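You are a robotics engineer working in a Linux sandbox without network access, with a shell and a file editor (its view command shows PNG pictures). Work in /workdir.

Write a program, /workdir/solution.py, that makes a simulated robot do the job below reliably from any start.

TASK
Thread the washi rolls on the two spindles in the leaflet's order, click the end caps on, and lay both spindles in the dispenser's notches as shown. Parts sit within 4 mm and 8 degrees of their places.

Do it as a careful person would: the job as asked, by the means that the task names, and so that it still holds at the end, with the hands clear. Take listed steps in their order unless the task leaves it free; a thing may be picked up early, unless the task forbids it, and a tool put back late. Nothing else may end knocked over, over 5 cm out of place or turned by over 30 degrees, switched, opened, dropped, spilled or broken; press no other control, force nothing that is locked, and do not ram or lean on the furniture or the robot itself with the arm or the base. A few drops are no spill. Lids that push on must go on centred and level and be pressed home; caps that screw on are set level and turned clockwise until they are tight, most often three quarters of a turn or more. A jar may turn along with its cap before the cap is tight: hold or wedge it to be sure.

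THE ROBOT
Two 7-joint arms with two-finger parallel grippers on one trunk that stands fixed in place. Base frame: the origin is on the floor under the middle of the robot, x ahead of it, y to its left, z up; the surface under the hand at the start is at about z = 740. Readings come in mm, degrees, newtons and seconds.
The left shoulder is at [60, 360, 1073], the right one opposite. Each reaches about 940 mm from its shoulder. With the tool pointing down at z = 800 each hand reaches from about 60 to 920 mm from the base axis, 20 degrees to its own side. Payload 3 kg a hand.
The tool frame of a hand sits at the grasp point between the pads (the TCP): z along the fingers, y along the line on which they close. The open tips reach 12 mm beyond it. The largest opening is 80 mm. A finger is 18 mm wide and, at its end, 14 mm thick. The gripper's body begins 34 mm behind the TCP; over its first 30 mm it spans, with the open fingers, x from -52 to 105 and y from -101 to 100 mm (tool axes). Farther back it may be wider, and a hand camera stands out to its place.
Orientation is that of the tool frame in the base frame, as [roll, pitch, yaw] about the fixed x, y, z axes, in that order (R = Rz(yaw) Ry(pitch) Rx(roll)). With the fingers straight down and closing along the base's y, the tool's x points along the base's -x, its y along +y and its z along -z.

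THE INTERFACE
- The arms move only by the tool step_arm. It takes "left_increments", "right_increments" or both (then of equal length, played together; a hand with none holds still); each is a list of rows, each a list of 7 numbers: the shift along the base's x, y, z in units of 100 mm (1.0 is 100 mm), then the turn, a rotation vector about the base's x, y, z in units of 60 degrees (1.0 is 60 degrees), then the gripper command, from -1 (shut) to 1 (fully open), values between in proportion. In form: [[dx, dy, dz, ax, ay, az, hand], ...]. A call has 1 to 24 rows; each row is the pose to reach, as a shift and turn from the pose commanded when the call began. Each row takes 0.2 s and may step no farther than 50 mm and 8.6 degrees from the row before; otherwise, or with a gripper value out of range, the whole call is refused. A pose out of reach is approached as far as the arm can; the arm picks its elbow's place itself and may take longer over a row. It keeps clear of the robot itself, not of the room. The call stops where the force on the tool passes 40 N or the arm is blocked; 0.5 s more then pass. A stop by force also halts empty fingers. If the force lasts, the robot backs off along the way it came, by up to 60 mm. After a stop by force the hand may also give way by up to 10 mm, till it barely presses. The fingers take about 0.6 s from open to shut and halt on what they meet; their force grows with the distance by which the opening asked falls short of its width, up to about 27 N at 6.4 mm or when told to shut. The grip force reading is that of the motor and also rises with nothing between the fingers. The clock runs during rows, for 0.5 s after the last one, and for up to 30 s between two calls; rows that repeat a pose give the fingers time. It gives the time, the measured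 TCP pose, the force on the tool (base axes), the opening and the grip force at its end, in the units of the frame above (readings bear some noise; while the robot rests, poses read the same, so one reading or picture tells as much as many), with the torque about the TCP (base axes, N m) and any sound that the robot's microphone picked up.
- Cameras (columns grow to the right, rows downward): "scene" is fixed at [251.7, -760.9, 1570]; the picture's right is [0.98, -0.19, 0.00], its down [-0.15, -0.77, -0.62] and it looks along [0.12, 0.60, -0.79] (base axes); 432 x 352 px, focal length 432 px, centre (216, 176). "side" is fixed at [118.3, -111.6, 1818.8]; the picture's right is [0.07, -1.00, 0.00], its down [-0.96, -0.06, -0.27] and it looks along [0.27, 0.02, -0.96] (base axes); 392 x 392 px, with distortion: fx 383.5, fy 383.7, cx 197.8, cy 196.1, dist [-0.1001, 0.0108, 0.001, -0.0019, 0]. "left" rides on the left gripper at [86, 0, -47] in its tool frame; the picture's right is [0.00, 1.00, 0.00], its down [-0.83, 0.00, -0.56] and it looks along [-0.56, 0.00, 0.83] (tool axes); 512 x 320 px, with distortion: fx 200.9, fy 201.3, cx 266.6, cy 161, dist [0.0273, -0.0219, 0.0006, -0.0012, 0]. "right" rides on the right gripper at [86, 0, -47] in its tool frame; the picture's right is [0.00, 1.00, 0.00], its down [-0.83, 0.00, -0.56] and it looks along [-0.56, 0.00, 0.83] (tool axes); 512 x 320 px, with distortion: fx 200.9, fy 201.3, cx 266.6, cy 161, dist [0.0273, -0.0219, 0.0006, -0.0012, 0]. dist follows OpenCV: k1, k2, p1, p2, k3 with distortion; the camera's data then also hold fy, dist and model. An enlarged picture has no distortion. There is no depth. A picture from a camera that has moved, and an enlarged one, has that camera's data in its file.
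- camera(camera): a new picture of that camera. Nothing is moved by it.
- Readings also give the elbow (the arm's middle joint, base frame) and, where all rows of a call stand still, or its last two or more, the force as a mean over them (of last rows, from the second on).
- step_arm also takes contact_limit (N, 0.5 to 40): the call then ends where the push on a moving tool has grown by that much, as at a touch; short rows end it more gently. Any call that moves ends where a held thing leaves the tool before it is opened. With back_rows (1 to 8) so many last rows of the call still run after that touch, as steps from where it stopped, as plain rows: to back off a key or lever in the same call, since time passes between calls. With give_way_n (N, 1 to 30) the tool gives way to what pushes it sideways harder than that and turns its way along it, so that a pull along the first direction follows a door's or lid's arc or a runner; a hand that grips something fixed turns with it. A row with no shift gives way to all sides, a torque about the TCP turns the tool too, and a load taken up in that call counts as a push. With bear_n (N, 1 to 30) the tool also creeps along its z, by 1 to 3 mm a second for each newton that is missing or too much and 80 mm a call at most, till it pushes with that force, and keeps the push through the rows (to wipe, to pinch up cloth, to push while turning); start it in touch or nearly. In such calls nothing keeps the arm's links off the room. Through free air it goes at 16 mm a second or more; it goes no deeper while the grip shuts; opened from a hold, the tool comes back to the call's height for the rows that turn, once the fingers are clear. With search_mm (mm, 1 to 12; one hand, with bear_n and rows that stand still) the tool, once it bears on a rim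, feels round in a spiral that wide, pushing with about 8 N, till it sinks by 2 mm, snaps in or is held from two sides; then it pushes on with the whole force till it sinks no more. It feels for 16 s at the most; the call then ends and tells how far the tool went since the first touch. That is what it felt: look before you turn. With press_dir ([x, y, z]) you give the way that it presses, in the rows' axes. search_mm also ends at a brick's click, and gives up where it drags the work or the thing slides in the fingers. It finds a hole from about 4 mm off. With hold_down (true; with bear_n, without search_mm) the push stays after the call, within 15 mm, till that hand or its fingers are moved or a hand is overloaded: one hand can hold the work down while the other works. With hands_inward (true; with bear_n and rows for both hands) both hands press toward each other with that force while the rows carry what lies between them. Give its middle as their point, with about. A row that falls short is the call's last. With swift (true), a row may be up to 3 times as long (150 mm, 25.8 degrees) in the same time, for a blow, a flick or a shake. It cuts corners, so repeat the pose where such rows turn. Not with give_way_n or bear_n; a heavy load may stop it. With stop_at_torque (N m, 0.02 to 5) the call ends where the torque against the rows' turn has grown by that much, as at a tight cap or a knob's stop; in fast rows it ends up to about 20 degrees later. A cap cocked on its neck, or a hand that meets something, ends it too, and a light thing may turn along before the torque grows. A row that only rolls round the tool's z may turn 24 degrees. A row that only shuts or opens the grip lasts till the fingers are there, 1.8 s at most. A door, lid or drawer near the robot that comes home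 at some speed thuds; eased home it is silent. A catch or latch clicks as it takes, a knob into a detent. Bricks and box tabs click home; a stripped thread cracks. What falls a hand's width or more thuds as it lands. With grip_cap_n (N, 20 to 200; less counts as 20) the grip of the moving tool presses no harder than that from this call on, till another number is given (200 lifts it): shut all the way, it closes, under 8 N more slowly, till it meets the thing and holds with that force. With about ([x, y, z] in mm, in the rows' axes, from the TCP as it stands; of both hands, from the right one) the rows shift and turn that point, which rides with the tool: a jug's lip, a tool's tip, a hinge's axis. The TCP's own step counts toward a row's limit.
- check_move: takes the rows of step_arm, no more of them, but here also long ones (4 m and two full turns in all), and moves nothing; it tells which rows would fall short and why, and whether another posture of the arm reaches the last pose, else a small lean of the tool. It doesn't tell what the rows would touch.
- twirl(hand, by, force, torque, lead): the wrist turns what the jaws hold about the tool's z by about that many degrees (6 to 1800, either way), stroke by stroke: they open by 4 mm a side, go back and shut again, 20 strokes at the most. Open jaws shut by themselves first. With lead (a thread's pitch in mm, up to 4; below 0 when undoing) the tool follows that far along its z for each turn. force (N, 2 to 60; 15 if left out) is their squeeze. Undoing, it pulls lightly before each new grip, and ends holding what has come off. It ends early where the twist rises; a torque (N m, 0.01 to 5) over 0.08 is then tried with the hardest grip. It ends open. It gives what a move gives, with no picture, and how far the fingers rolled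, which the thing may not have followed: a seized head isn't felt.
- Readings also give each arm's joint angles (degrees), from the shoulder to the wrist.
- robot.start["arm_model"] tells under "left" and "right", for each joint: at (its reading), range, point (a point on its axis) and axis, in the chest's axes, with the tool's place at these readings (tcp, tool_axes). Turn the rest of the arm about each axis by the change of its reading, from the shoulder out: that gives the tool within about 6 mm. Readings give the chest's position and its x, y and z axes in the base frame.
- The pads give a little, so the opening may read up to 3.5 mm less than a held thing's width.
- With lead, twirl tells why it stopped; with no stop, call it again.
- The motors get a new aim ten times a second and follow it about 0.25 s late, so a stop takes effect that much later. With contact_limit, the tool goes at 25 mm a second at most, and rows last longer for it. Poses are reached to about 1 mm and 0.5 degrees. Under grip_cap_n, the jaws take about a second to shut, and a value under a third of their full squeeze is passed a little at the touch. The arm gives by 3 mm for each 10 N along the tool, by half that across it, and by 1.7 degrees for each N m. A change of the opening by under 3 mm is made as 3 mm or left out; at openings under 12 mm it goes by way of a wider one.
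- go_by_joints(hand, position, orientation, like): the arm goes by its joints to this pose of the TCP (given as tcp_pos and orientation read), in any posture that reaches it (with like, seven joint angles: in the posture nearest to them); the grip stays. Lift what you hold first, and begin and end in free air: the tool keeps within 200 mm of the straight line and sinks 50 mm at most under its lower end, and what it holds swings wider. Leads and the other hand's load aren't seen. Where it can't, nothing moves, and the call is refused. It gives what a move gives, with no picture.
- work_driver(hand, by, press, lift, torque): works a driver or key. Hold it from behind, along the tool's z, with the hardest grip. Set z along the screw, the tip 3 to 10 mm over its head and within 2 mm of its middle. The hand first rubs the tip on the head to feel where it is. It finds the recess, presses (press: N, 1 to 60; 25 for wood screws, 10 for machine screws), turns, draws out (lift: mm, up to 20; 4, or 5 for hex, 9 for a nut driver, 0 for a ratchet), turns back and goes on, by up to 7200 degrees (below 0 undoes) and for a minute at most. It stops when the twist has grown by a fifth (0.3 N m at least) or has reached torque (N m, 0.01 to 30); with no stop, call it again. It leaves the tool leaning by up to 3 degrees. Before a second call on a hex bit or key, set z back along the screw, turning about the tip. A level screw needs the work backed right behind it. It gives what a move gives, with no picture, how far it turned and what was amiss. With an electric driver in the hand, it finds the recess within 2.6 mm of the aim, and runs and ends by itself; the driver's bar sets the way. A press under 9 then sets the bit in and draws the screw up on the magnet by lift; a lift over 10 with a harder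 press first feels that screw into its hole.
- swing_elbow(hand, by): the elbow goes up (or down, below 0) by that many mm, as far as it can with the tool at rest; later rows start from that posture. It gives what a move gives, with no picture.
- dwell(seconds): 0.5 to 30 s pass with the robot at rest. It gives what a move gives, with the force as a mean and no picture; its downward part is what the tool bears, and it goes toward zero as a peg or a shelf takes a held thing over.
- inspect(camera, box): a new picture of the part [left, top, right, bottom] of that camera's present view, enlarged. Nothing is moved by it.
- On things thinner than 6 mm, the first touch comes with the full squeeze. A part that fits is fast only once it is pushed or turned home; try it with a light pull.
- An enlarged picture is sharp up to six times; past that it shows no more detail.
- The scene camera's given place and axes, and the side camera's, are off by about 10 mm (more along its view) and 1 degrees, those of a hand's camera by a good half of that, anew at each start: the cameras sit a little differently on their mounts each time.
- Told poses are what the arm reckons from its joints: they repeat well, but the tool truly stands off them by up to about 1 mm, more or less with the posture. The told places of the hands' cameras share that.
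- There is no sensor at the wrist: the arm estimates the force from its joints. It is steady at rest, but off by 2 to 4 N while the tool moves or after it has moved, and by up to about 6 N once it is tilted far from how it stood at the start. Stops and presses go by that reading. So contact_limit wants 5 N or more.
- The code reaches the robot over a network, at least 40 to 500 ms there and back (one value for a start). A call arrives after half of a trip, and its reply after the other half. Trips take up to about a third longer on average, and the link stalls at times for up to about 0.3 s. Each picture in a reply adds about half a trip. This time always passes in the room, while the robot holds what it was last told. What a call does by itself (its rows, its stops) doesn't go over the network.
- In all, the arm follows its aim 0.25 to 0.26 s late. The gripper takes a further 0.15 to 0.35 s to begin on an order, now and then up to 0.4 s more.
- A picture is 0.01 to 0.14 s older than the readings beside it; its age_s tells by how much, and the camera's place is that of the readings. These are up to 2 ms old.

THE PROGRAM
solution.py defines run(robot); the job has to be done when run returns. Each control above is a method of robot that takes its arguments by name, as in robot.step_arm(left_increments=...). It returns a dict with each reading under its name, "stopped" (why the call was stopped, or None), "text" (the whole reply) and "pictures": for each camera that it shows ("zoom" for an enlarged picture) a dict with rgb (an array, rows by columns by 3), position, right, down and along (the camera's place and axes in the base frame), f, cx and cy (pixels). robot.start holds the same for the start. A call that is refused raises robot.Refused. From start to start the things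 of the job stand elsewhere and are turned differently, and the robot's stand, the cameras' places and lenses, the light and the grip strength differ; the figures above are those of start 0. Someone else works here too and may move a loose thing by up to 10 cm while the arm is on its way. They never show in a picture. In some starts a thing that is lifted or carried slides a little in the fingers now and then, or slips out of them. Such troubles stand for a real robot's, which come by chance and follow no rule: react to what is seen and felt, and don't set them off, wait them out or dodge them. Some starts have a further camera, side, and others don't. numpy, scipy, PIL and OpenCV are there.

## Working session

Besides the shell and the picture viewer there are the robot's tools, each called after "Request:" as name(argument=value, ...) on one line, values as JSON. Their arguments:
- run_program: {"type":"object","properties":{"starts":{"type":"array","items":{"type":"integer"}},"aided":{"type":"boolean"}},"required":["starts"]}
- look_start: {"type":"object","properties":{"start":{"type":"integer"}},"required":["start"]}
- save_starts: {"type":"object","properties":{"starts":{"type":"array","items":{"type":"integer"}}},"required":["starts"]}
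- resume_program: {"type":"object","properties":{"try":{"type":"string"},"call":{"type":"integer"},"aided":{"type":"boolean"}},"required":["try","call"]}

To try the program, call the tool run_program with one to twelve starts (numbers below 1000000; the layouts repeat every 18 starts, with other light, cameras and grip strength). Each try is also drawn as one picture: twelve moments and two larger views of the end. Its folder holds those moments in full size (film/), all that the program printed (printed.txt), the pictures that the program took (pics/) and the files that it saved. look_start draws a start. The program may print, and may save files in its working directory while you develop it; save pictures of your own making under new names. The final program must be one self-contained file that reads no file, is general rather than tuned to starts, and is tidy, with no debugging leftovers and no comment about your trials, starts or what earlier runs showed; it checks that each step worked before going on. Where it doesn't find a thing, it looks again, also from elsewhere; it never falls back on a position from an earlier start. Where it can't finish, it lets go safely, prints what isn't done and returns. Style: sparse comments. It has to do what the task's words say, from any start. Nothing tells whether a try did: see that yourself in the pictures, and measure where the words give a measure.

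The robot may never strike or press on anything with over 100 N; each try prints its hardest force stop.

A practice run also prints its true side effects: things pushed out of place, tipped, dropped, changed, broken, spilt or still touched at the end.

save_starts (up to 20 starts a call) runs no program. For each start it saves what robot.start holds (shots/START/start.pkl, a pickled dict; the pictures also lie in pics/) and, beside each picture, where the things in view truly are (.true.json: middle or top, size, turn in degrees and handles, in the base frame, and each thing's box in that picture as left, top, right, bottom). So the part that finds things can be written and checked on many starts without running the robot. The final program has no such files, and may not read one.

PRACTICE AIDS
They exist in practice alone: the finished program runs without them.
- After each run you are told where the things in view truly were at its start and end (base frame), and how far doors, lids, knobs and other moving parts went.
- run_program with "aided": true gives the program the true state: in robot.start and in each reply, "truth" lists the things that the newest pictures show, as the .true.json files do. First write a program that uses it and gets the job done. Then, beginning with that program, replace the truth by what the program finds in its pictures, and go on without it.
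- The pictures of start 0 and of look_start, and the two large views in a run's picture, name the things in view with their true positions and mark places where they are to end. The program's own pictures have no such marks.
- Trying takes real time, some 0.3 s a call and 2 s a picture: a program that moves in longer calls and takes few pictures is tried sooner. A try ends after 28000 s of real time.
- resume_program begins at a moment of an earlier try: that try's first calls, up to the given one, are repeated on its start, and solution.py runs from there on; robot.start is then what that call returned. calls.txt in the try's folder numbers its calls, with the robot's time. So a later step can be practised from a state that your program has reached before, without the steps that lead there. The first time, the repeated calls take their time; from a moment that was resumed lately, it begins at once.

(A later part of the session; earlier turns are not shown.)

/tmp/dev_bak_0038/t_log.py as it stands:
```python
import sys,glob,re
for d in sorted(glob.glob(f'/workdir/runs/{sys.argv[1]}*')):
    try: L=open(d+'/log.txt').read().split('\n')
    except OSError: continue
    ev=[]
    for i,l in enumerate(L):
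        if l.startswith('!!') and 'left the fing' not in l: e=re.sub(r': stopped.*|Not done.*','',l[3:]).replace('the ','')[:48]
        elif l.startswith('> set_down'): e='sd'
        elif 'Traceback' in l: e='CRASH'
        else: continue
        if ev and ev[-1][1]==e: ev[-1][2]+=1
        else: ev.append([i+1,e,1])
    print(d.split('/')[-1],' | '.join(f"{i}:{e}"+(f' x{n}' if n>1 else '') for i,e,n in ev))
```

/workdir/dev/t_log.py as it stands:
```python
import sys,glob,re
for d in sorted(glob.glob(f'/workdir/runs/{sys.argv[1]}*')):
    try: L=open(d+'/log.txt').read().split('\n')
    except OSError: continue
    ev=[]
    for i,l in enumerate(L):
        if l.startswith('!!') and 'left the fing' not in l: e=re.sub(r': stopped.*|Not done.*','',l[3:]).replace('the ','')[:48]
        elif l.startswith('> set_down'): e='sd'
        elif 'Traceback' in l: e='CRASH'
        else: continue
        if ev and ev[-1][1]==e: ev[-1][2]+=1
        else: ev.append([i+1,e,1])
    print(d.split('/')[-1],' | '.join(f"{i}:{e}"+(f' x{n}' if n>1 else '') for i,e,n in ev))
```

```bash
cd /workdir/dev; cat p7_room.py
```

```text
# ---------------------------------------------------------------- the room

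class Part:
    """A thing of the job. Its pose is None while it is held, or has to be looked for."""

    def __init__(self, name, shape):
        self.name, self.shape = name, shape
        self.pose, self.former, self.last, self.goal, self.socket = None, None, None, None, None
        self.count, self.alarms = 0, 0

    def lose(self):
        if self.pose:
            self.pose, self.former, self.last = None, self.pose, self.pose.p

    @property
    def flat(self):
        return self.shape.length < 20

    def sits(self, pose, slack=4):
        return norm(self.pose(self.shape.middle) - pose(self.shape.middle)) < slack and angle(self.pose.axis, pose.axis) < 8


class Room:
    CEILING, WALL = 134.0, 590.0

    def __init__(self, mat):
        self.mat = mat
        self.leaflet, self.leaflet_half = Pose([MAT_HALF[0] + 35, 0, -MAT_THICK]), np.inf
        self.rolls = {colour: Part(f"{colour} roll", ROLL) for colour in TAPES}
        self.caps, self.sockets, self.spindles = (
            [Part(name, shape) for _ in ORDER] for name, shape in (("cap", CAP), ("socket", SOCKET), ("spindle", SPINDLE)))
        self.dispenser = Part("dispenser", DISPENSER)
        self.parts = [*self.rolls.values(), *self.caps, *self.sockets, *self.spindles, self.dispenser]

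    def missing(self, parts=None):
        return [part for part in self.parts if part.pose is None and (parts is None or part in parts)]

    def loose(self):
        return [part for part in (*self.rolls.values(), *self.caps) if part in self.parts]

    def others(self, *parts):
        return [(other.shape, other.pose) for other in self.parts if other.pose and other not in parts]

    def slabs(self, *parts):
        return [slab for shape, pose in self.others(*parts) for slab in shape.slabs(pose)]

    def haunts(self, *parts):
        """Slabs where the missing parts last stood, and may still."""
        return [slab for other in self.missing() if other.former and other not in parts for slab in other.shape.slabs(other.former)]

    def ground(self, points):
        return self.mat.p[2] - MAT_THICK * (abs(self.mat.inv()(points)[..., :2]) > MAT_HALF + 3).any(-1)

    def over_leaflet(self, points, beside=18):
        x, y, z = (self.mat * self.leaflet).inv()(points).T
        return np.min(z - np.minimum((x + 3) * LEAFLET_SLOPE, 275), initial=np.inf, where=abs(y) < self.leaflet_half + beside)

    def to_wall(self, points):
        return self.WALL - self.mat.inv()(points)[:, 1].max()

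    def clearance(self, points, slabs):
        return min(gap(points, slabs), 0.6 * self.over_leaflet(points), self.to_wall(points))

    def raised(self, pose, body):
        """The pose, or one above it from which the body clears all that stands on the table."""
        points = pose(body)
        return pose.moved(UP * max(0, self.mat.p[2] + self.CEILING - points[:, 2].min(), 25 - self.over_leaflet(points, 70)))

    def berth(self, side):
        """Where the hand of that side (1 left, -1 right) waits."""
        return Pose([610, self.mat.p[1] + 440 * side - 25, 1060], tool_down(180))

    def rests(self, point):
        """How a flat part may lie near a point: on the board, on the table, or tilted over the board's edge."""
        local = self.mat.inv()(point)
        out = abs(local[:2]) - MAT_HALF
        poses = [Pose([*point[:2], self.mat.p[2] - drop]) for drop, may in ((0, out.max() < 12), (MAT_THICK, out.max() > 10)) if may]
        for i in (0, 1):
            if -14 < out[i] < 32:
                way = self.mat.R[:, i] * np.sign(local[i])
                poses.append(along([*(point - 6 * way)[:2], self.mat.p[2] - 2], UP + 0.42 * way))
        return poses


# ---------------------------------------------------------------- planning

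Way = collections.namedtuple("Way", "cost hand tool held width opening")


def grip_at(height, tilt):
    """The tool's pose in a round part's frame, with the middle of the pads on its axis."""
    R = tool_down(0, tilt)
    return Pose(UP * height - 3 * R[:, 2], R)


def fingertips(tilt):
    """How a level face that the fingertips press on lies in the tool frame."""
    R = tool_down(0, tilt)
    return Pose(-R @ [-9 * np.sign(tilt), 0, 12], R).inv()


def spins(pose, seat):
    """The tool poses, fingers more or less down, that have a round part at that pose when it sits so in the fingers."""
    turns = np.arange(0, 360, 10)
    if not pose.upright:
        level = azimuth(pose.R.T @ np.cross(UP, pose.axis)) - azimuth(seat.R[1])
        turns = [level + lean + half for lean in (0, 12, -12, 24, -24) for half in (0, 180)]
    tools = (pose * Pose(R=rot_z(t)) * seat.inv() for t in turns)
    return [tool for tool in tools if tool.axis[2] < -0.55]


def flipped(shape, pose):
    return pose * Pose(UP * shape.length, np.diag([1.0, -1.0, -1.0]))


class Planner:
    """Chooses the hand, the grip and the turn of the wrist for taking a part and putting it somewhere."""
    TILTS = (0, 10, -10, 20, -20, 30, -30, 45, -45)

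    def __init__(self, room, hands):
        self.room, self.hands, self.failed = room, hands, []

    def grips(self, part, pose):
        """Height along the part, tilt against it, width there, the fingers' opening and the cost of that grip."""
        if part.flat:
            height, width = part.shape.length / 2, 2 * part.shape.radius
        else:
            height, width = (86, 28) if not part.count else (106, 10) if part.count < 6 else (84.5, 44)
        grips = [(height, tilt, abs(tilt) / 8) for tilt in self.TILTS]
        if part.count > 5:
            grips = [(height, tilt, abs(tilt + 45) / 8) for tilt in (-45, -37, -53)]
        if not pose.upright:
            places = [(height, 0)] if part.flat else [(54.5, 0), (76, 4), (33, 4)]
            grips = [(h, side * (90 + tilt), cost + abs(tilt) / 8) for h, cost in places for tilt in self.TILTS[:7] for side in (1, -1)] + grips
        plays = ((14, 0), (7, 8)) if pose.upright else ((14, 0), (24, 2), (7, 8))
        return [(h, tilt, width, width + play, cost + extra) for play, extra in plays for h, tilt, cost in grips]

    def cost(self, hand, tool, opening, work, slabs):
        """How awkward it is to come straight down to this tool pose; work and slabs are what it deals with and all else."""
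        room, skin = self.room, gripper_skin(opening)
        points = tool(skin)
        if (points[:, 2] - room.ground(points)).min() < 1 or gap(points, work) < 2 or (free := room.clearance(points, slabs)) < 3:
            return np.inf
        strain = hand.arm.strain(tool, room)
        if strain < np.inf:
            strain = max(strain, hand.arm.strain(room.raised(tool.moved(50 * UP), skin), room))
        eye, sight = (tool * hand.lens.camera).p + 25 * UP, tool([[0, 0, 0], [15, 0, 0]])
        blind = gap(np.linspace(sight, [eye] * 2, 12).reshape(-1, 3), slabs) == 0
        across = max(0, -hand.side * room.mat.inv()(tool.p)[1] - 130) / 25
        tried = sum(norm(tool.p - other.p) < 15 and angle(tool.R[:, 0], other.R[:, 0]) < 25 for other in self.failed)
        return strain + max(0, 12 - free) + 10 * abs(tool.R[2, 1]) + 8 * blind + across + 10 * tried

    def best(self, hand, tools, opening, work, slabs):
        tools = sorted(tools, key=lambda tool: abs(wrap(azimuth(tool.R[:, 0]) - hand.inward(tool.p))))
        best = (np.inf, None)
        for tool in tools:
            if 120 < norm((tool.p - 210 * tool.axis - hand.arm.shoulder)[:2]) < 850:
                best = min(best, (self.cost(hand, tool, opening, work, slabs), tool), key=lambda t: t[0])
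            if best[0] < 0.8:
                break
        return best

    def clear_of_ground(self, tool, opening, slabs):
        """The pose raised, by a little at most, so that the fingertips clear what the part lies on."""
        tips = tool(gripper_skin(opening)[gripper_skin(opening)[:, 2] > 11])
        lift = np.clip((self.room.ground(tips) + 2 - tips[:, 2]).max(), 0, 11)
        up = (UP - tool.R[2, 1] * tool.R[:, 1]) / (1 - tool.R[2, 1] ** 2)
        return tool.moved(up * next((z for z in (lift, lift + 3, lift + 6) if z < 12 and gap(tips + z * up, slabs) > 3), lift))

    def put(self, hand, part, seat, width, target, base=None):
        """The best tool pose for having the part at the target."""
        work = part.shape.slabs(target) + (base.shape.slabs(base.pose) if base else [])
        return self.best(hand, spins(target, seat), width + 10, work, self.room.slabs(part, base) + self.room.haunts(part))

    def move(self, part, pose, target, base=None, known=None):
        """The best way to take a part so that it can be put at the target. known keeps what holds for other targets too."""
        best, known, slabs = Way(np.inf, *[None] * 5), {} if known is None else known, self.room.slabs(part)
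        poses = [pose, flipped(part.shape, pose)] if part.flat and not pose.upright else [pose]
        for hand in sorted(self.hands, key=lambda h: max(norm(q.p - h.arm.shoulder) for q in (pose, target))):
            for i, ((height, tilt, width, opening, cost), held) in enumerate(itertools.product(self.grips(part, pose), poses)):
                seat = grip_at(height, tilt).inv()
                if cost + 1.5 < best.cost and known.get((hand, i), [0])[0] < best.cost and spins(target, seat):
                    if (hand, i) not in known:
                        tools = [self.clear_of_ground(tool, opening, slabs) for tool in spins(held, seat)]
                        known[hand, i] = self.best(hand, tools, opening, part.shape.slabs(held), slabs)
                    taking, tool = known[hand, i]
                    if cost + taking < best.cost:
                        putting, _ = self.put(hand, part, tool.inv() * held, width, target, base)
                        best = min(best, Way(cost + taking + putting, hand, tool, held, width, opening), key=lambda way: way.cost)
        return best

    def press(self, spindle):
        """The hand and tool pose with the fingertips 6 mm over a spindle's cap, either side of its pin."""
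        best, over = (np.inf,), spindle.pose * Pose(UP * (SHOULDER + CAP.length + 7))
        for tilt, hand in itertools.product(self.TILTS[:5], self.hands):
            cost, tool = self.best(hand, spins(over, fingertips(tilt)), 16, [], self.room.slabs(spindle))
            best = min(best, (cost + abs(tilt) / 3 - 2 * (not hand.parked), hand, tool), key=lambda t: t[0])
            if best[0] < 2:
                break
        return best

    def drag(self, part):
        """The hand, tool pose and shift for drawing a hemmed-in part into the open with the fingertips on top of it."""
        room, shape, slabs, skin = self.room, part.shape, self.room.slabs(part), part.pose(part.shape.skin)
        tall = [slab for slab in slabs if slab[2] + slab[-1] > room.mat.p[2] + 40]

        def freedom(shift):
            outside = (abs(room.mat.inv()(skin + shift)[:, :2]) - MAT_HALF).max().clip(0)
            return min(gap(skin + shift, tall), 100) + 10 * min(gap(skin + shift / 3, slabs), 5) - 3 * outside

        places = part.pose([shape.middle, *circle(12, shape.length / 2, 6)] if part.flat else np.outer([54, 30, 80], UP))
        shifts = sorted((55 * heading(way) for way in range(0, 360, 20)), key=freedom, reverse=True)
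        for shift, tilt, hand in itertools.product(shifts[:6], self.TILTS, self.hands):
            tools = [tool for p in places for tool in spins(Pose([*p[:2], skin[:, 2].max() + 4]), fingertips(tilt))[::2]]
            paths = [(tool, [tool.moved(t * shift - 6 * UP)(gripper_skin(14)) for t in (0, 1)]) for tool in tools]
            tools = [tool for tool, ends in paths if all(room.clearance(points, slabs) > 3 for points in ends)]
            cost, tool = self.best(hand, tools, 14, [], slabs)
            if cost < 25:
                return hand, tool, shift
        return None

    def slide(self):
        """The least shift that takes the dispenser clear of the sockets, with the hand and tool pose for doing it by a wall."""
        room, pose = self.room, self.room.dispenser.pose
        slabs, axes = room.slabs(room.dispenser), np.array([socket.pose.p for socket in room.sockets])
        for distance, way in itertools.product((10, 15, 20, 25, 30), range(0, 360, 15)):
            shift = distance * heading(way)
            if gap(axes, DISPENSER.slabs(pose.moved(shift))) > 33 and gap(pose.moved(shift)(DISPENSER.points), slabs) > 4:
                tools = [pose * Pose([x, y, 76], tool_down(side)) for x in (-52.7, 52.7) for y in (18, 64) for side in (90, 270)]
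                costs = [(max(self.cost(hand, q, 24, [], slabs) for q in (tool, tool.moved(shift))), hand, tool)
                         for hand in self.hands for tool in tools]
                cost, hand, tool = min(costs, key=lambda t: t[0])
                if cost < 25:
                    return shift, hand, tool
        return None

    def spots(self, part, pose, near):
        """Free places on the board for a part, the best first. A flat part on its rim is leant so that it tips over."""
        room, slabs, spots = self.room, self.room.slabs(part) + self.room.haunts(part), []
        for x, y in itertools.product((0, -35, 35, -70, 70, -105, 105), np.arange(-360, 361, 40)):
            p = room.mat([x, y, 0])
            if pose.upright and not part.count:
                poses = [Pose(p)]
            elif not part.flat:
                axes = [unit(heading(a) - 0.08 * UP * (not part.count)) for a in np.arange(0, 360, 30)]
                poses = [along(p + UP * part.shape.radius - (BALANCE - 15) * heading(azimuth(a)) - 15 * a, a) for a in axes]
            else:
                poses = [along(p + UP * 0.6 * part.shape.radius, UP + 0.75 * heading(a)) for a in (0, 90, 180, 270)]
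            for spot in poses:
                if (free := gap(spot(part.shape.skin), slabs)) > 22:
                    spots.append((norm((p - near)[:2]) / 100 + max(0, 70 - free) / 10 + abs(x) / 45 + 2 * abs(spot.axis[1]), spot))
        return [spot for _, spot in sorted(spots, key=lambda t: t[0])]

    def relay(self, part, target, base, worth):
        """The way to take a part to a free spot from which it can go to the target, and that spot, if that costs less than worth."""
        best, known = (worth, None, None), {}
        for tried, spot in enumerate(self.spots(part, part.pose, (part.pose.p + target.p) / 2)):
            if (way := self.move(part, part.pose, spot, known=known)).cost < best[0]:
                onward = self.move(part, Pose(spot.p) if part.flat else spot, target, base)
                best = min(best, (way.cost + onward.cost, way, spot), key=lambda t: t[0])
            if best[1] and best[0] < 6 + tried / 3:
                break
        return best[1:]
```

```bash
cd /workdir/dev; sed -n 1,290p p8_job.py
```

```text
# ---------------------------------------------------------------- looking round

class Scout:
    """Moves the hands through the free air over the table, and finds the parts with their cameras."""
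    LOOKOUTS = (((0, 200, 0), (-40, 330, 0), (70, 90, 0), (-70, 40, 0)),
                ((90, 320, -45), (-130, 220, 45), (120, 170, 50), (20, 40, -55), (-60, 420, 20), (-190, 90, 0)))
    SIGHTS = ((95, 30, 200, 0), (95, -10, 300, 0), (40, 10, 200, 0), (20, 20, 280, 0.75),
              (-20, 20, 280, -0.75), (-40, -10, 200, 0), (-95, 30, 300, 0), (-95, 0, 200, 0))

    def __init__(self, robot):
        self.rig = Rig(robot)
        self.hands = self.rig.hands
        mat, score = find_mat([View(robot.start["pictures"][name]) for name in ("scene", "left", "right")])
        self.room, self.sure = Room(mat), score > 0.25

    def cross(self, hand, goal):
        """Over everything to a pose. A change of lean swings the elbow out, so it is made in short stages."""
        body = hand.body()
        hand.rise(self.room.raised(hand.aim, body).p[2])
        path = [self.room.raised(pose, body) for pose in hand.route(self.room.raised(goal, body))]
        stride = 4 if angle(path[0].axis, path[-1].axis) > 35 else len(path)
        for i in range(1, len(path), stride):
            if stopped := hand.follow(path[i:i + stride]):
                raise Trouble(f"the {hand.name} hand stopped on its way: {stopped}")
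            hand.lift_elbow(4 if self.room.to_wall(hand.reading("elbow")[None]) < 220 else 15)

    def park(self, hand):
        if not hand.parked:
            self.cross(hand, self.room.berth(hand.side))
            hand.straighten()
            hand.parked = True

    def fly(self, hand, goal):
        """To a pose, or as near above it as is clear of everything, with the other hand out of the way."""
        self.park(self.hands[hand is self.hands[0]])
        self.cross(hand, goal)

    def visit(self, hand, point, distance, sides, pitches=(30, 20, 10, 0, -10), aside=0.0):
        """Takes the camera to where it sees the point, if it can get there."""
        for pose in hand.viewpoints(point, distance, sides, pitches, self.room.mat.p[2] + 150, aside):
            if self.room.clearance(pose(hand.body()), []) > 20 and hand.arm.strain(pose, self.room) < 8:
                self.fly(hand, pose)
                return True
        return False

    def close_ups(self, points):
        """Enlarged pictures of a place from two sides, taken as they are asked for."""
        middle, count = points.mean(0), 0
        hands = sorted(self.hands, key=lambda hand: norm(middle - hand.arm.shoulder) + 150 * hand.parked)
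        for hand, turned in itertools.product(hands, (55, -55, 0)):
            sides = [hand.inward(middle) + turned * k for k in (1, 1.5, 0.5)]
            if count < 2 and self.visit(hand, middle, 200, sides, (10, 0, 20, -10, 30)) and (view := hand.zoom(points, 22)):
                count += 1
                yield view

    def lookouts(self, hands):
        return [(hand, self.room.mat([x, y * hand.side, 0]), 180 + lean * hand.side)
                for places in self.LOOKOUTS for hand in hands for x, y, lean in places]

    def find_board(self):
        views = []
        for hand, y in itertools.product(self.hands, (300, 100)):
            self.cross(hand, Pose([560, y * hand.side, 1100], tool_down(180, 20)))
            views.append(hand.picture())
            self.cross(hand, Pose([560, 330 * hand.side, 1100], tool_down(180)))
        self.room.mat, score = find_mat(views + [View(self.rig.call("camera", camera="scene")["pictures"]["scene"])])
        if score < 0.2:
            raise Trouble("the board wasn't found")

    def calibrate(self, hand):
        """Finds how the camera sits on the hand from one roll seen from many sides. Gives its height and a wide picture."""
        mat = self.room.mat
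        for _, point, side in self.lookouts([hand]):
            if not self.visit(hand, point, 330, [side]):
                continue
            wide = hand.picture()
            discs = [p for score, p in find_discs(wide, mat) if score > 0.45]
            for p in sorted(discs, key=lambda p: norm(p - point) + 300 * (abs(mat.inv()(p)[:2]) > MAT_HALF - 40).any())[:5]:
                views = [hand.zoom(p, 45)]
                roll, score = fit(views, ROLL, Pose(p), (10, 10, 10, 4, 4, 1), (8, 5, 3, 1.5, 0.8)) if views[0] else (None, 0)
                if score > 0.55:
                    inward = hand.inward(p)
                    for turned, pitch, distance, aside in self.SIGHTS:
                        pitches = sorted((30, 20, 10, 0, -10), key=lambda other: abs(other - pitch))
                        if self.visit(hand, p, distance, [inward + turned, inward + 0.6 * turned], pitches, aside):
                            views.append(hand.zoom(p + 8 * UP, 45))
                    roll, error = calibrate(hand.mount, [view for view in views if view], roll)
                    if error < 0.8 and angle(roll.axis, UP) < 5:
                        return roll.p[2], wide
                    break
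        raise Trouble(f"the {hand.name} camera couldn't be calibrated")

    def review(self, hand, *spared):
        """Takes a wide picture and forgets the place of whatever is no longer there."""
        view, room = hand.picture(), self.room
        for part in room.parts:
            if part.pose and part.alarms < 3 and part not in (*room.sockets, *spared):
                others = room.others(part)
                if absent(view, part.shape, part.pose, others) and (zoom := hand.zoom(part.pose(part.shape.skin), 14)):
                    if fit([zoom], part.shape, part.pose, (8, 8, 4, 4, 4, 4), (8, 5, 3, 1.5, 0.8), others)[1] < 0.3:
                        part.alarms += 1
                        part.lose()
        return view

    def confirm(self, hand, shape, pose, others, slack):
        """Where a part is seen near a pose, from here or from elsewhere; None if it isn't."""
        here = [hand.zoom(pose(shape.skin), 14)] if hand else []
        for view in itertools.chain(filter(None, here), self.close_ups(pose(shape.skin))):
            seen, score = fit([view], shape, pose, (2, 2, 2, 2, 2, 2), (3, 2, 1, 0.8), others)
            if score > 0.4 and norm(seen(shape.middle) - pose(shape.middle)) < slack:
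                return seen
        return None

    def identify(self, hand, point):
        """Zooms in on something round and notes which part it is."""
        room, reaches = self.room, (8, 5, 3, 1.5, 0.8)
        view, others = hand.zoom(point + 8 * UP, 42), room.others()
        if not view:
            return
        pose, score = best_fit([view], ROLL, room.rests(point), reaches, others)
        if score > 0.5:
            misfits = tape_misfits(view, pose, others)
            kind = [room.rolls[min(misfits, key=misfits.get)]]
        else:
            blue = face_colour(view, Pose(point), 12, 11)[2] / np.median(view.rgb[..., 2])
            kind = room.caps if blue > 1.15 else room.sockets if blue < 0.75 else []
            pose, score = best_fit([view], kind[0].shape, room.rests(point), reaches, others) if kind else (None, 0)
        kind = [part for part in kind if part in room.parts and (part.pose is None or part not in room.sockets)]
        if kind and score > 0.5:
            min(kind, key=lambda part: norm(part.pose.p - point) if part.pose else 0).pose = pose

    def find_wood(self, views):
        room, reaches = self.room, (12, 8, 5, 3, 1.5)

        def settle(part, poses, reaches):
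            near = sorted(views, key=lambda view: -view.scale(poses[0].p) * view.holds(view.project(poses[0].p), 20))[:4]
            pose, score = best_fit(near, part.shape, poses, reaches, room.others(), enough=0.6)
            if score > 0.45:
                part.pose = pose

        if room.dispenser.pose is None:
            settle(room.dispenser, find_dispenser(views, room.mat), reaches)
        if any(not part.count for part in room.missing(room.spindles)):
            for pose in find_spindles(views, room.mat):
                lost = [part for part in room.missing(room.spindles) if not part.count]
                if lost and gap(pose([UP * 30]), room.slabs()) > 10:
                    settle(min(lost, key=lambda part: 0 if part.last is None else norm(part.last - pose.p)), [pose], reaches[2:])

    def recover(self, part, views, tried):
        """Looks for a part that may lie any way up, or on other things."""
        room, shape, others, random = self.room, part.shape, self.room.others(), np.random.default_rng(len(views))
        places = room.mat(random.uniform([-215, -540, 0], [190, 540, 110], (300000, 3)))
        places = places[norm((places - part.last)[:, :2], axis=1) < 60 * len(views)]
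        for other in tried:
            places = places[norm(places - other, axis=1) > 35]
        guess, merit = find_fallen(views, [strangeness(view, room.mat, others) for view in views], shape, places[:32000])
        if merit < 0.15:
            return
        tried.append(guess(shape.middle))
        if not (zooms := list(self.close_ups(guess(shape.skin)))):
            return
        fields, near = [strangeness(view, room.mat, others) for view in zooms], random.normal(tried[-1], 12, (300, 3))
        guesses = [find_fallen(zooms, fields, shape, near, sway)[0] for sway in (0.1, 1)] + [guess]
        leans = [unit(heading(a) + rise * UP) for rise in (2.2, 0.7, 0) for a in range(0, 360, 60)] if part.flat else []
        lines = [(q(shape.middle), sign * q.axis) for q in guesses for sign in (1, -1)] + [(tried[-1], axis) for axis in (UP, *leans)]
        starts = [along(middle + axis * (z - shape.length / 2), axis) for z in (0, 7, -7) for middle, axis in lines]
        pose, score = best_fit(zooms, shape, starts, (10, 6, 4, 2, 1, 0.8), others, (8, 8, 8, 15, 15, 15), 0.7)
        if part.count > 5:
            pose = max(pose, flipped(shape, pose), key=functools.partial(cap_whiteness, zooms, shape))
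            pose, score = best_fit(zooms, shape, [pose], (4, 2, 1, 0.8), others)
        if score > 0.45 and covered(zooms, fields, pose(shape.filling)).mean() > -0.2:
            if shape is ROLL:
                view = max(zooms, key=lambda view: abs(unit(view.camera.p - pose.p) @ pose.axis))
                misfits = tape_misfits(view, pose if (view.camera.p - pose.p) @ pose.axis > 0 else flipped(shape, pose), others)
                part = room.rolls[min((colour for colour in misfits if room.rolls[colour] in room.missing()), key=misfits.get)]
            part.pose = flipped(shape, pose) if part.flat and pose.axis[2] < 0 else pose

    def check_goals(self):
        """A missing part that was last near where it should go may have got there, or be caught above it."""
        for part in self.room.missing():
            if part.goal and part.goal[0].pose:
                base, place = part.goal
                goal, shape = base.pose * place, part.shape
                if norm((goal(shape.middle) - part.last)[:2]) < 110:
                    starts = [goal.moved(z * UP) for z in np.arange(0, max(20, base.shape.skin[:, 2].max() - place.p[2] + 4), 6)]
                    zooms = list(self.close_ups(np.vstack([starts[0](shape.skin), starts[-1](shape.skin)])))
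                    pose, score = best_fit(zooms, shape, starts, (5, 3, 1.5, 0.8), self.room.others(), (4, 4, 3, 8, 8, 8), 0.65)
                    part.pose = pose if score > 0.5 else None

    def search(self):
        """Looks from place after place until every part's pose is known."""
        room, views, tried = self.room, [], []
        self.check_goals()
        lookouts = self.lookouts(self.hands)
        if lasts := [part.last for part in room.missing() if part.last is not None]:
            lookouts.sort(key=lambda t: norm((t[1] - lasts[0])[:2]) + 0.2 * norm(t[0].arm.shoulder - lasts[0]))
        for hand, point, side in lookouts:
            if not room.missing():
                break
            if not self.visit(hand, point, 330, [side]):
                continue
            views.append(self.review(hand))
            for _, p in find_discs(views[-1], room.mat):
                known = gap(p[None] + 5 * UP, room.slabs()) < 5 or views[-1].hidden(p[None] + 13 * UP, room.others())[0]
                if not known and room.over_leaflet(p[None], 0) > -40:
                    self.identify(hand, p)
            if len(views) >= 3:
                self.find_wood(views)
                for part in room.missing():
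                    if part.pose is None and part.last is not None and part is not room.dispenser:
                        self.recover(part, views, tried)
        if room.missing():
            raise Trouble("not found: " + ", ".join(part.name for part in room.missing()))
        return views

    def survey(self):
        if not self.sure:
            self.find_board()
        heights, views = zip(*(self.calibrate(hand) for hand in self.hands[::-1]))
        mat, level = find_mat(views)[0], (20, 20, 0.01, 0.01, 0.01, 2)
        mat.p[2] = np.mean(heights)
        self.room.mat = fit(views, MAT, mat, level, (10, 5, 2))[0]
        views = [*views, *self.search()]
        self.room.mat = fit(views, MAT, self.room.mat, level, (10, 5, 2))[0]
        leaflet, score = find_leaflet(views, self.room.mat)
        if score > 0.45:
            self.room.leaflet, self.room.leaflet_half = self.room.mat.inv() * leaflet, LEAFLET_HALF

    def measure(self, hand, part):
        """Takes a part's pose anew from close by."""
        others = self.room.others(part) + ([(hand.part.shape, hand.load)] if hand.part else [])
        view, reaches = hand.zoom(part.pose(part.shape.skin), 10), (4, 2, 1, 0.8)
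        pose, score = best_fit([view], part.shape, [part.pose], reaches, others) if view else (None, 0)
        if part in self.room.sockets:
            part.pose = pose if score > 0.5 and norm(pose.p - part.pose.p) < 4 else part.pose
            return view
        if view and score < 0.55:
            shifted = best_fit([view], part.shape, [part.pose.moved(7 * heading(a)) for a in (0, 90, 180, 270)], reaches, others)
            pose, score = shifted if shifted[1] > max(0.5, score + 0.05) else (pose, score)
        if score < 0.28:
            part.lose()
            raise Trouble(f"the {part.name} isn't where it was")
        part.pose = pose
        return view

    def measure_load(self, hand):
        """Takes the pose of the held part in the fingers anew."""
        load, R = hand.load, hand.pose.R
        view = hand.zoom(load(hand.part.shape.skin), 12)
        grasp = Pose(hand.pose.p)
        starts = [grasp.nudged(np.r_[R @ [x, 0, z], tilt * R[:, 1]]) * grasp.inv() * load
                  for tilt in (0, 12, -12, 25, -25) for x, z in ((0, 0), (0, 6), (6, 0), (-6, 0), (0, -6))]
        pose, score = best_fit([view], hand.part.shape, starts, (4, 2, 1, 0.8), self.room.others(), (4, 4, 4, 7, 7, 7), 0.58)
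        if score < 0.3:
            raise Trouble(f"the {hand.part.name} can't be made out in the fingers")
        hand.seat = hand.pose.inv() * pose


# ---------------------------------------------------------------- the job

class Job(Scout):
    def __init__(self, robot):
        super().__init__(robot)
        self.planner = Planner(self.room, self.hands)

    def lower(self, hand, pose, early=0):
        """Down to a pose; a touch is borne only on the last millimetres (early)."""
        if stopped := hand.feel(pose):
            if norm(hand.pose.p - pose.p) > early:
                self.planner.failed.append(pose)
                raise Trouble(f"the {hand.name} hand met something on its way down: {stopped}")
            hand.move(hand.aim.moved(1.5 * UP))

    def take(self, part, way):
        _, hand, tool, held, width, opening = way
        part.pose, seat, hand.opening = held, tool.inv() * held, opening
        self.fly(hand, tool.moved(40 * UP))
        self.review(hand, part)
        if self.room.missing():
            raise Trouble("something has been moved")
        slabs, planned = self.room.slabs(part), tool
        self.planner.failed.append(planned)
        for height in (22, 0):
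            view = self.measure(hand, part)
            tool = self.planner.clear_of_ground(part.pose * seat.inv(), opening, slabs)
            if self.room.clearance(tool(hand.body()), slabs) < 1:
                raise Trouble(f"there is no room at the {part.name}")
            if part.shape is ROLL and part.pose.upright:
```

```bash
cd /workdir/dev; sed -n 290,560p p8_job.py; cat dbg.py torture.py modes.py env.py
```

```text
            if part.shape is ROLL and part.pose.upright:
                misfits = tape_misfits(view, part.pose, self.room.others(part))
                if self.room.rolls[min(misfits, key=misfits.get)] is not part:
                    part.lose()
                    raise Trouble(f"this isn't the {part.name}")
            self.lower(hand, tool.moved(height * UP), 0 if height else 10)
        hand.grip(0)
        pose = part.pose
        part.lose()
        if not width - 5 < hand.width < width + 3:
            raise Trouble(f"the fingers missed the {part.name}")
        self.planner.failed.remove(planned)
        hand.part, hand.seat, hand.span = part, hand.pose.inv() * pose, width
        self.lift(hand, slabs)

    def lift(self, hand, slabs):
        """Raises what was just taken, first drawing it away from anything that it would brush on its way up."""
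        body, load = hand.aim(hand.body()), hand.load(hand.part.shape.skin)
        tall = [slab for slab in slabs if slab[2] + slab[-1] > load[:, 2].max()]
        if hand.part.flat and load[:, 2].min() < self.room.mat.p[2] + 4 and gap(load, tall) < 4:
            shifts = [2 * UP + distance * heading(way) for distance in (0, 3, 6) for way in range(0, 360, 30)]
            shift = max(shifts, key=lambda s: min(gap(body + s, tall), 4) + min(gap(body + s, slabs), 1) - norm(s) / 10)
            hand.move(hand.aim.moved(shift), 3)
        hand.move(hand.aim.moved(20 * UP), 10)

    def release(self, hand):
        part, pose = hand.part, hand.load
        hand.part, part.pose = None, pose
        hand.grip(hand.span + 10)
        hand.move(hand.aim.moved(20 * UP), 10)
        hand.rise(self.room.raised(hand.aim, hand.body()).p[2])

    def set_down(self, hand, spot):
        part = hand.part
        tool = self.planner.put(hand, part, hand.seat, hand.span, spot)[1]
        if tool is None:
            raise Trouble(f"the {part.name} can't be set down there")
        self.fly(hand, tool)
        with contextlib.suppress(Trouble):
            self.measure_load(hand)
        self.lower(hand, hand.placing(spot.moved(12 * UP)), 25)
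        hand.feel(hand.placing(spot.moved(-3 * UP)), 6, 3)
        self.release(hand)
        if part.flat and angle(spot.axis, UP) > 5:
            part.lose()

    def shift(self, part, target, base, worth):
        way, spot = self.planner.relay(part, target, base, worth)
        if way:
            self.take(part, way)
            self.set_down(way.hand, spot)
            self.search()
        return way

    def make_room(self, part):
        """Moves aside a loose thing that is in the fingers' way, or else draws the part into the open."""
        room, skin = self.room, part.pose(part.shape.skin)
        gaps = {other: gap(skin, other.shape.slabs(other.pose)) for other in room.loose() if other is not part}
        if any(gaps[other] < 25 and self.shift(other, other.pose, None, 80) for other in sorted(gaps, key=gaps.get)):
            return
        if skin[:, 2].max() < room.mat.p[2] + 70:
            self.drag(part)

    def drag(self, part):
        if plan := self.planner.drag(part):
            hand, tool, shift = plan
            hand.opening = 14.0
            self.fly(hand, tool)
            self.lower(hand, tool, 5)
            part.lose()
            hand.feel(tool.moved(-20 * UP), 6, 3)
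            hand.move(hand.aim.moved(-2.5 * UP))
            hand.feel(hand.aim.moved(shift), 20, 6)
            hand.rise(self.room.raised(hand.aim, hand.body()).p[2])

    def fetch(self, part, target, base):
        """Picks a part up in a grip that suits the target, by way of a stop on the board if there is no good one."""
        way = self.planner.move(part, part.pose, target, base)
        if way.cost > 25:
            self.shift(part, target, base, min(way.cost - 8, 80))
            way = self.planner.move(part, part.pose, target, base)
        if way.cost == np.inf:
            self.make_room(part)
            raise Trouble(f"the {part.name} is out of reach")
        self.take(part, way)
        return way.hand

    def insert(self, part, base, place, entry, slack):
        """Brings a part to a place in the base's frame, straight down from entry (mm) above it, and lets go."""
        hand = self.fetch(part, base.pose * place, base)
        tool = self.planner.put(hand, part, hand.seat, hand.span, base.pose * place, base)[1]
        if tool is None:
            raise Trouble(f"the {part.name} is badly held")
        self.fly(hand, tool.moved((entry + 12) * UP))
        for _ in range(4):
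            for _ in range(2):
                self.measure_load(hand)
                self.measure(hand, base)
                self.lower(hand, hand.placing((base.pose * place).moved(entry * UP)))
            target = base.pose * place
            hand.feel(hand.placing(target.moved(-1.5 * UP)), 7, 4)
            with contextlib.suppress(Trouble):
                self.measure_load(hand)
            if (hand.load(part.shape.middle) - target(part.shape.middle))[2] < slack:
                self.release(hand)
                return hand
            hand.move(hand.placing(target.moved(entry * UP)), 8)
        raise Trouble(f"the {part.name} didn't go in")

    def bring(self, part, base, place, entry, slack, fall=0):
        """Sees to it that a part is at a place in the base's frame; it is let go fall (mm) above it."""
        part.goal, hand = (base, place), None
        if not part.sits(base.pose * place, slack + 1):
            hand = self.insert(part, base, place.moved(fall * UP), entry - fall, slack)
        if base is self.room.dispenser and hand:
            self.measure(hand, base)
        part.lose()
        part.pose = self.confirm(hand, part.shape, base.pose * place, self.room.others(), slack + 0.5)
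        if part.pose is None:
            raise Trouble(f"the {part.name} isn't seen in its place")

    def clear_dispenser(self):
        """Slides the dispenser a little aside where the rolls couldn't pass it on a spindle."""
        room, dispenser = self.room, self.room.dispenser

        def tight():
            return gap(np.array([socket.pose.p for socket in room.sockets]), DISPENSER.slabs(dispenser.pose)) < 26

        if tight() and (plan := self.planner.slide()):
            shift, hand, tool = plan
            hand.opening, grip = 24.0, dispenser.pose.inv() * tool
            self.fly(hand, tool)
            self.measure(hand, dispenser)
            self.lower(hand, dispenser.pose * grip)
            hand.grip(0)
            start = hand.pose.p
            hand.feel(hand.aim.moved(shift), 15, 3)
            dispenser.pose = dispenser.pose.moved((hand.pose.p - start) * [1, 1, 0])
            hand.grip(24)
            hand.rise(room.raised(hand.aim, hand.body()).p[2])
            self.measure(hand, dispenser)
            if tight():
                raise Trouble("the dispenser is still too near a socket")

    def clear_sockets(self):
        """Moves aside what couldn't be gripped once the spindles stand in the sockets."""
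        room, standins = self.room, [Part("stand-in", loaded(5)) for _ in ORDER]
        for standin, socket in zip(standins, room.sockets):
            standin.pose = socket.pose
        for part in room.loose():
            if (distance := min(norm(part.pose.p - socket.pose.p) for socket in room.sockets)) < 130:
                room.parts += standins
                cost = self.planner.move(part, part.pose, part.pose).cost
                del room.parts[-len(standins):]
                if cost > 24 or distance < 48:
                    self.shift(part, part.pose, None, 80)

    def stand(self, spindle):
        if not spindle.sits(spindle.socket.pose):
            self.bring(spindle, spindle.socket, Pose(), 15, 3)

    def add(self, spindle, part):
        self.room.parts.remove(part)
        spindle.count += 1
        spindle.shape = loaded(spindle.count)

    def thread(self, spindle, roll):
        self.stand(spindle)
        rest = FLANGE_TOP + ROLL.length * spindle.count
        self.bring(roll, spindle, Pose(UP * rest), 121 - rest, 3.5, max(77 - rest, 3))
        self.add(spindle, roll)

    def cap(self, spindle):
        room = self.room
        if spindle.count < 6:
            self.stand(spindle)
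            top = spindle.pose(UP * SHOULDER)
            cap = min((cap for cap in room.loose() if cap.shape is CAP), key=lambda cap: norm(cap.pose.p - top))
            self.bring(cap, spindle, Pose(UP * SHOULDER), 26, 5)
            self.add(spindle, cap)
        for force in (26, 34, 38):
            if "snap" in self.rig.sounds:
                break
            cost, *plan = self.planner.press(spindle)
            if cost == np.inf:
                raise Trouble("the cap is out of reach")
            hand, tool = plan
            hand.opening, grip = 16.0, spindle.pose.inv() * tool
            self.fly(hand, tool)
            self.measure(hand, spindle)
            self.lower(hand, spindle.pose * grip)
            hand.feel((spindle.pose * grip).moved(-24 * UP), force, 2)
            hand.move(spindle.pose * grip, 8)
        if "snap" not in self.rig.sounds:
            raise Trouble("the cap didn't click")
        self.rig.sounds = ""

    def lay(self, spindle, notch):
        self.bring(spindle, self.room.dispenser, along(np.array(notch) - [BALANCE, 0, 0], [1, 0, 0]), 37, 3)

    def let_go(self):
        """Empties both hands and lifts them clear."""
        for hand in self.hands:
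            if part := hand.part:
                for spot in self.planner.spots(part, hand.load, hand.pose.p):
                    if hand.part and self.planner.put(hand, part, hand.seat, hand.span, spot)[0] < 25:
                        self.set_down(hand, spot)
            if hand.part:
                hand.feel(hand.aim.moved(UP * (TABLE - hand.pose(hand.body())[:, 2].min())), 6)
                self.release(hand)
                part.lose()
            if not hand.parked:
                hand.grip(max(hand.opening, hand.width + 10))
                hand.rise(self.room.raised(hand.aim, hand.body()).p[2])

    def attempt(self, step, *arguments):
        for tries in range(10):
            try:
                if tries:
                    self.let_go()
                self.search()
                return step(*arguments)
            except Trouble as trouble:
                print(trouble)
        raise Trouble("too many tries")

    def steps(self):
        room = self.room
        middle = np.mean([room.rolls[colour].pose.p for colour in ORDER[0]], 0)
        sockets = sorted(room.sockets, key=lambda socket: norm(socket.pose.p - middle))
        spindles = sorted(room.spindles, key=lambda spindle: spindle.pose.p @ (sockets[1].pose.p - sockets[0].pose.p))
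        steps = [("making room at the dispenser", self.clear_dispenser), ("clearing the sockets", self.clear_sockets)]
        for spindle, socket in zip(spindles, sockets):
            spindle.socket = socket
            steps.append(("standing a spindle in its socket", self.stand, spindle))
        for spindle, colours in zip(spindles, ORDER):
            steps += [(f"threading the {colour} roll", self.thread, spindle, room.rolls[colour]) for colour in colours]
        steps += [(f"capping the {row} spindle", self.cap, spindle) for spindle, row in zip(spindles, ROWS)]
        steps += [(f"laying the {row} spindle", self.lay, spindle, notch) for spindle, notch, row in zip(spindles, NOTCHES, ROWS)]
        return steps + [("checking the front spindle", self.lay, spindles[0], NOTCHES[0])]


def run(robot):
    job, steps = Job(robot), [("the whole job",)]
    try:
        job.survey()
        steps = job.steps()
        while steps:
            job.attempt(*steps[0][1:])
            steps.pop(0)
    except (Trouble, robot.Refused) as trouble:
        print(f"Stopped: {trouble}. Not done: {'; '.join(step[0] for step in steps)}.")
    try:
        job.let_go()
        for hand in job.hands:
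            job.park(hand)
    except (Trouble, robot.Refused) as trouble:
        print(f"The hands couldn't be parked: {trouble}")

import pickle, traceback, sys, time as _time, builtins
np.set_printoptions(precision=1, suppress=True, linewidth=200)
LOG = []
TAG = ['']
_OUT, _SAID = [], set()
def log(*a):
    _OUT.append(' '.join(str(x) for x in a))
def print(*a):
    log('!!', *a); LOG[-1]['room'] = ROOM(); m = ' '.join(str(x).split(': stopped')[0][:70] for x in a); (m in _SAID or 'review' in m or 'left the fing' in m or 'where it was' in m or builtins.print(m)); _SAID.add(m)
_call = Rig.call
def _logged(self, control, **a):
    r = _call(self, control, **a)
    self.n = getattr(self, 'n', 0) + 1
    if 'time_s' in r:
        h = a.get('hand') or ('left' if 'left_increments' in a else 'right')
        extra = {k: v for k, v in r.items() if not k.startswith(('left', 'right', 'chest', 'stop')) and k not in ('text', 'pictures', 'time_s', 'truth')}
        seen = self.__dict__.setdefault('seen', {})
        extra = {k: v for k, v in extra.items() if k == 'heard' or seen.get(k) != v}; seen.update(extra)
        log(f"   #{self.n}{'' if control == 'step_arm' else control[0]} {h[0]} t{r['time_s']:.0f} {r[h+'_tcp_pos']} {[round(v) for v in r[h+'_orientation']]} Fz{r[h+'_force'][2]} w{r[h+'_grip_width']} J{[int(j) for j in r[h+'_joint angles']]}", (r['stopped'] or '').replace('the force on the tool changed by as much as was asked','TOUCH').split('; the commanded')[0][:200], extra or '')
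    elif control in ('camera', 'inspect'):
        h = next((x for x in self.hands if x.name == a['camera']), None)
        if h:
            LOG.append(dict(tag=TAG[0], hand=h.name, n=self.n, pose=(h.pose.p, h.pose.R), aim=(h.aim.p, h.aim.R), width=h.width, mount=(h.mount[0].p, h.mount[0].R), zoom=control == 'inspect', truth=r.get('truth'), fits=[]))
        else:
            LOG.append(dict(tag='fixed', n=self.n, fits=[]))
    return r
Rig.call = _logged
def _name(shape):
    for k in ('ROLL', 'CAP', 'SOCKET', 'SPINDLE', 'DISPENSER', 'MAT'):
        if globals()[k] is shape: return k
    return next((f'L{n}' for n in range(7) if loaded(n) is shape), '?')
_fit = fit
def fit(views, shape, pose, *a, **k):
    q, s = _fit(views, shape, pose, *a, **k)
    if LOG: LOG[-1]['fits'].append((_name(shape), q.p, q.R, s, pose.p, pose.R))
    if TAG[0] != 'review' or s < .4:
        log(f"      fit {TAG[0]} pic{len(LOG)-1} {_name(shape)} {q.p} ax{q.axis*57.3} d{q.p-pose.p} s={s:.2f}")
    return q, s
def _trace(cls, name, show=lambda a, r: '', tag=False, pre=True):
    f = getattr(cls, name)
    def g(self, *a, **k):
        old = TAG[0]; t = _time.process_time()
        if tag: TAG[0] = name
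        if pre: log('>', name, *[x.name for x in a if hasattr(x, 'name')])
        try:
            r = f(self, *a, **k)
        finally:
            TAG[0] = old
        if (s := show(a, r)) and old != 'relay': log('  <', name, s, f'cpu{_time.process_time()-t:.1f}')
        return r
    setattr(cls, name, g)
for _n in ('thread', 'cap', 'lay', 'stand', 'take', 'set_down', 'shift', 'release', 'clear_sockets', 'clear_dispenser', 'make_room'): _trace(Job, _n)
for _n in ('review', 'identify', 'find_wood', 'measure', 'measure_load', 'confirm', 'recover', 'check_goals'): _trace(Scout, _n, tag=True, pre=False)
_ff = find_fallen
def find_fallen(views, fields, shape, places, *sway):
    q, m = _ff(views, fields, shape, places, *sway)
    if sway: return q, m
    log(f'      fallen {_name(shape)} views{len(views)} mid{q(shape.middle)} ax{q.axis*57.3} merit {m:.2f}')
    LOG[-1].setdefault('fallen', []).append((_name(shape), q.p, q.R, m, [v.k for v in views], ROOM()))
    return q, m
_JOB = []
ROOM = lambda: dict(leaf=(_JOB[0].room.leaflet.p, _JOB[0].room.leaflet.R, _JOB[0].room.leaflet_half), mat=(_JOB[0].room.mat.p, _JOB[0].room.mat.R), parts=[(x.name, _name(x.shape), x.pose and (x.pose.p, x.pose.R), x.last) for x in _JOB[0].room.parts])
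_init = Job.__init__
def _i(self, robot): _JOB[:] = [self]; _init(self, robot)
Job.__init__ = _i
_vi = View.__init__
def _v(self, *a, **k): _vi(self, *a, **k); self.k = len(LOG) - 1
View.__init__ = _v
_att = Job.attempt
def _a(self, step, *a):
    LOG[-1]['room'] = ROOM()
    return _att(self, step, *a)
Job.attempt = _a
_trace(Scout, 'calibrate', lambda a, r: f'{r[0]:.1f} {Pose().offset(a[0].mount[0])}', tag=True)
_trace(Planner, 'relay', lambda a, r: f'{a[0].name} ' + (f'cost {r[0][0]:.1f} {r[0][1].name} spot {r[1].p} {r[1].axis}' if r[0] else 'none'), tag=True, pre=False)
_trace(Planner, 'move', lambda a, r: f'{a[0].name} cost {r[0]:.1f}' + (f' {r[1].name} side {azimuth(r[2].R[:,0]):.0f} pitch {np.degrees(np.arcsin(r[2].R[2,0])):.0f}' if r[1] else ''), pre=False)
_tm = tape_misfits
def tape_misfits(view, pose, others=()):
    m = _tm(view, pose, others); o = sorted(m, key=m.get)
    tape, core = (face_colour(view, pose, r, 15, others) for r in (19.3, 15.75))
    log(f'      tape {TAG[0]} {o[0]} {m[o[0]]:.2f} {o[1]} {m[o[1]]:.2f} tape{tape} core{core} at{pose.p}')
    return m
_lose = Part.lose
def _l(self):
    if TAG[0] == 'review': print('review lost', self.name, self.pose.p, f'pic{len(LOG)-1}')
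    _lose(self)
Part.lose = _l
_run = run
def run(robot):
    t = _time.time(); c = _time.process_time()
    try:
        _run(robot)
    except Exception:
        log(traceback.format_exc()); builtins.print(traceback.format_exc()[-600:])
    pickle.dump(LOG, open('views.pkl', 'wb'))
    open('log.txt', 'w').write('\n'.join(_OUT) + '\n')
    builtins.print('wall', round(_time.time() - t), 'cpu', round(_time.process_time() - c), 'pics', len(LOG))

_rng, _dropped = np.random.default_rng(), {}
_mode = _rng.choice(MODES)
_call2 = Rig.call
def _torture(self, control, **a):
    hand = next((h for h in self.hands if h.part and f'{h.name}_increments' in a), None)
    if hand and 'contact_limit' not in a:
        key = f'{hand.name}_increments'; rows = a[key]; part = hand.part
        tag = (id(part), part.count)
        chance = (.3 if _mode == 'flat' else .04) if part.flat else .5 * (_mode == ('loaded' if part.count else 'bare'))
        transit = abs(rows[-1][0]) + abs(rows[-1][1]) > .3
        if len(rows) > 3 and _dropped.get(tag, 0) < 1 and _rng.random() < chance * (1.4 if transit else .5):
            _dropped[tag] = _dropped.get(tag, 0) + 1
            k = _rng.integers(0, len(rows) - 2)
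            rows = rows[:k] + [r[:6] + [(hand.span + 16) / 40 - 1] for r in rows[k:k + 5]]
            log('!! DROP', part.name, part.count)
            _call2(self, control, **{key: rows})
            r = _call2(self, control, **{key: [[0] * 6 + [rows[-1][6]]] * 3})
            return dict(r, stopped='the held thing left the tool')
    return _call2(self, control, **a)
Rig.call = _torture
MODES = ['flat','loaded','loaded','bare']
import sys; sys.path.insert(0,'/workdir/dev')
from tools import *
for _f in sorted(glob.glob('/workdir/dev/p[0-9]_*.py')): exec(compile(open(_f).read(),_f,'exec'))
np.set_printoptions(precision=2,suppress=True,linewidth=170)
def shot(i): return pickle.load(open(f'/workdir/shots/{i}/start.pkl','rb'))
def truth(i):
    T={}
    for f in glob.glob(f'/workdir/shots/{i}/pics/*.true.json'):
        for t in json.load(open(f))['things']: T[(t['name'],tuple(t['centre']))]=t
    return list(T.values())
def rundir(run): return sorted(glob.glob(f'/workdir/runs/{run}*'))[0]
class Log:
    """pictures of a run as Views"""
    def __init__(s,run):
        s.dir=rundir(run); s.meta=pickle.load(open(s.dir+'/views.pkl','rb'))
        s.files=[f for f in sorted(glob.glob(s.dir+'/pics/*.png'),key=lambda f:int(os.path.basename(f).split('_')[0])) if not os.path.basename(f).startswith('000')]
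    def pic(s,k):
        f=s.files[k] if isinstance(k,int) else f'{s.dir}/pics/000_{k}.png'
        c=json.load(open(f[:-4]+'.json')); c['rgb']=np.array(Image.open(f).convert('RGB')); return c
    def view(s,k,mount=None):
        m=s.meta[k]; g=gripper_boxes(m['width'])
        return View(s.pic(k),mount or [Pose(*m['mount'])],Pose(*m['pose'])(finger_corners(m['width'])))
    def tagged(s,tag,hand=None): return [k for k,m in enumerate(s.meta) if m['tag']==tag and (hand is None or m['hand']==hand)]

def shape_of(n): return loaded(int(n[1])) if n[0]=='L' and n[1].isdigit() else globals()[n]
def show(run,ks,n=3,s=1,last=1):
    L=Log(run); ims=[]
    for k in ks:
        fits=L.meta[k]['fits']; fits=sorted(fits,key=lambda f:-f[3])[:last] if last else []
        im=draw(L.view(k),[(shape_of(f[0]),Pose(f[1],f[2])) for f in fits],s)
        cv2.putText(im,f"{k} {L.meta[k]['tag']} "+' '.join(f'{f[0]}:{f[3]:.2f}' for f in fits),(4,14),0,.5,(255,255,0),1); ims.append(im)
    sheet(ims,n)

def job_of(run,k=-1):
    """a Job with the room as logged"""
    L=Log(run); room=[m['room'] for m in L.meta if 'room' in m][k]
    class R: pass
    r=R(); r.start=shot(int(L.dir.split('start')[-1])%18); job=Job(r); job.room.mat=Pose(*room['mat'])
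    if 'leaf' in room: job.room.leaflet=Pose(*room['leaf'][:2]); job.room.leaflet_half=room['leaf'][2]
    pool=list(job.room.parts); job.room.parts=[]
    for name,sh,pose,last in room['parts']:
        p=next(x for x in pool if x.name==name); pool.remove(p); job.room.parts.append(p)
        p.shape=shape_of(sh); p.count=int(sh[1]) if sh[0]=='L' else 0; p.pose=pose and Pose(*pose); p.last=last
    return job

def plot_room(room,sc=0.9,extra=()):
    im=np.full((int(460*sc),int(1000*sc),3),60,np.uint8); inv=room.mat.inv()
    px=lambda P:(np.c_[500-inv(P)[:,1],230-inv(P)[:,0]]*sc).astype(np.int32)
    cv2.fillConvexPoly(im,px(room.mat(MAT_CORNERS)),(100,120,140))
    for p in sorted(room.parts,key=lambda p:p.pose.p[2] if p.pose else 0):
        if p.pose:
            c=tuple(int(255*v) for v in TAPES[p.name.split()[0]]) if p.shape is ROLL else (240,240,240) if p.shape is CAP else (90,50,20) if p.shape is SOCKET else (220,180,120)
            for piece in p.shape.pieces:
                h=cv2.convexHull(px(p.pose(piece))); cv2.fillConvexPoly(im,h,c); cv2.polylines(im,[h],True,(0,0,0))
    for P in extra:
        for q in px(P): cv2.circle(im,tuple(q),0,(255,0,255))
    return im
```

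```bash
cd /workdir/dev; python3 t_log.py 017 | cut -c1-220 | head -150
```

```text
017_start1018 282:DROP yellow roll 0 | 589:DROP cap 0 | 663:sd x2
017_start1800 308:DROP orange roll 0 | 361:DROP yellow roll 0 | 458:DROP teal roll 0 | 483:review lost dispenser [512.8 -86.9 747.3] pic122 | 484:something has been moved | 546:DROP blue roll 0 | 620:DROP purple roll 0 |
017_start1803 215:sd | 217:DROP purple roll 0 | 245:sd | 358:DROP orange roll 0 | 438:DROP green roll 0 | 674:DROP cap 0 | 785:sd x2
017_start1806 238:sd | 291:DROP red roll 0 | 433:DROP green roll 0 | 466:green roll is out of reach x2 | 596:DROP blue roll 0 | 701:DROP pink roll 0 | 785:DROP brown roll 0 | 885:DROP cap 0 | 920:spindle isn't where it w
017_start1809 320:DROP orange roll 0 | 546:not found: orange roll x9 | 1097:Stopped: too many tries. 
017_start1812 266:DROP orange roll 0 | 790:review lost orange roll [549.5 115.8 772.8] pic9 | 791:something has been moved | 1147:review lost orange roll [552.5 114.3 764.8] pic1 | 1148:something has been moved | 1433:no
017_start4045 178:sd | 600:DROP cap 0 | 738:sd | 739:DROP spindle 6 | 798:sd x2
017_start6063 240:DROP spindle 0 | 275:sd x3
```

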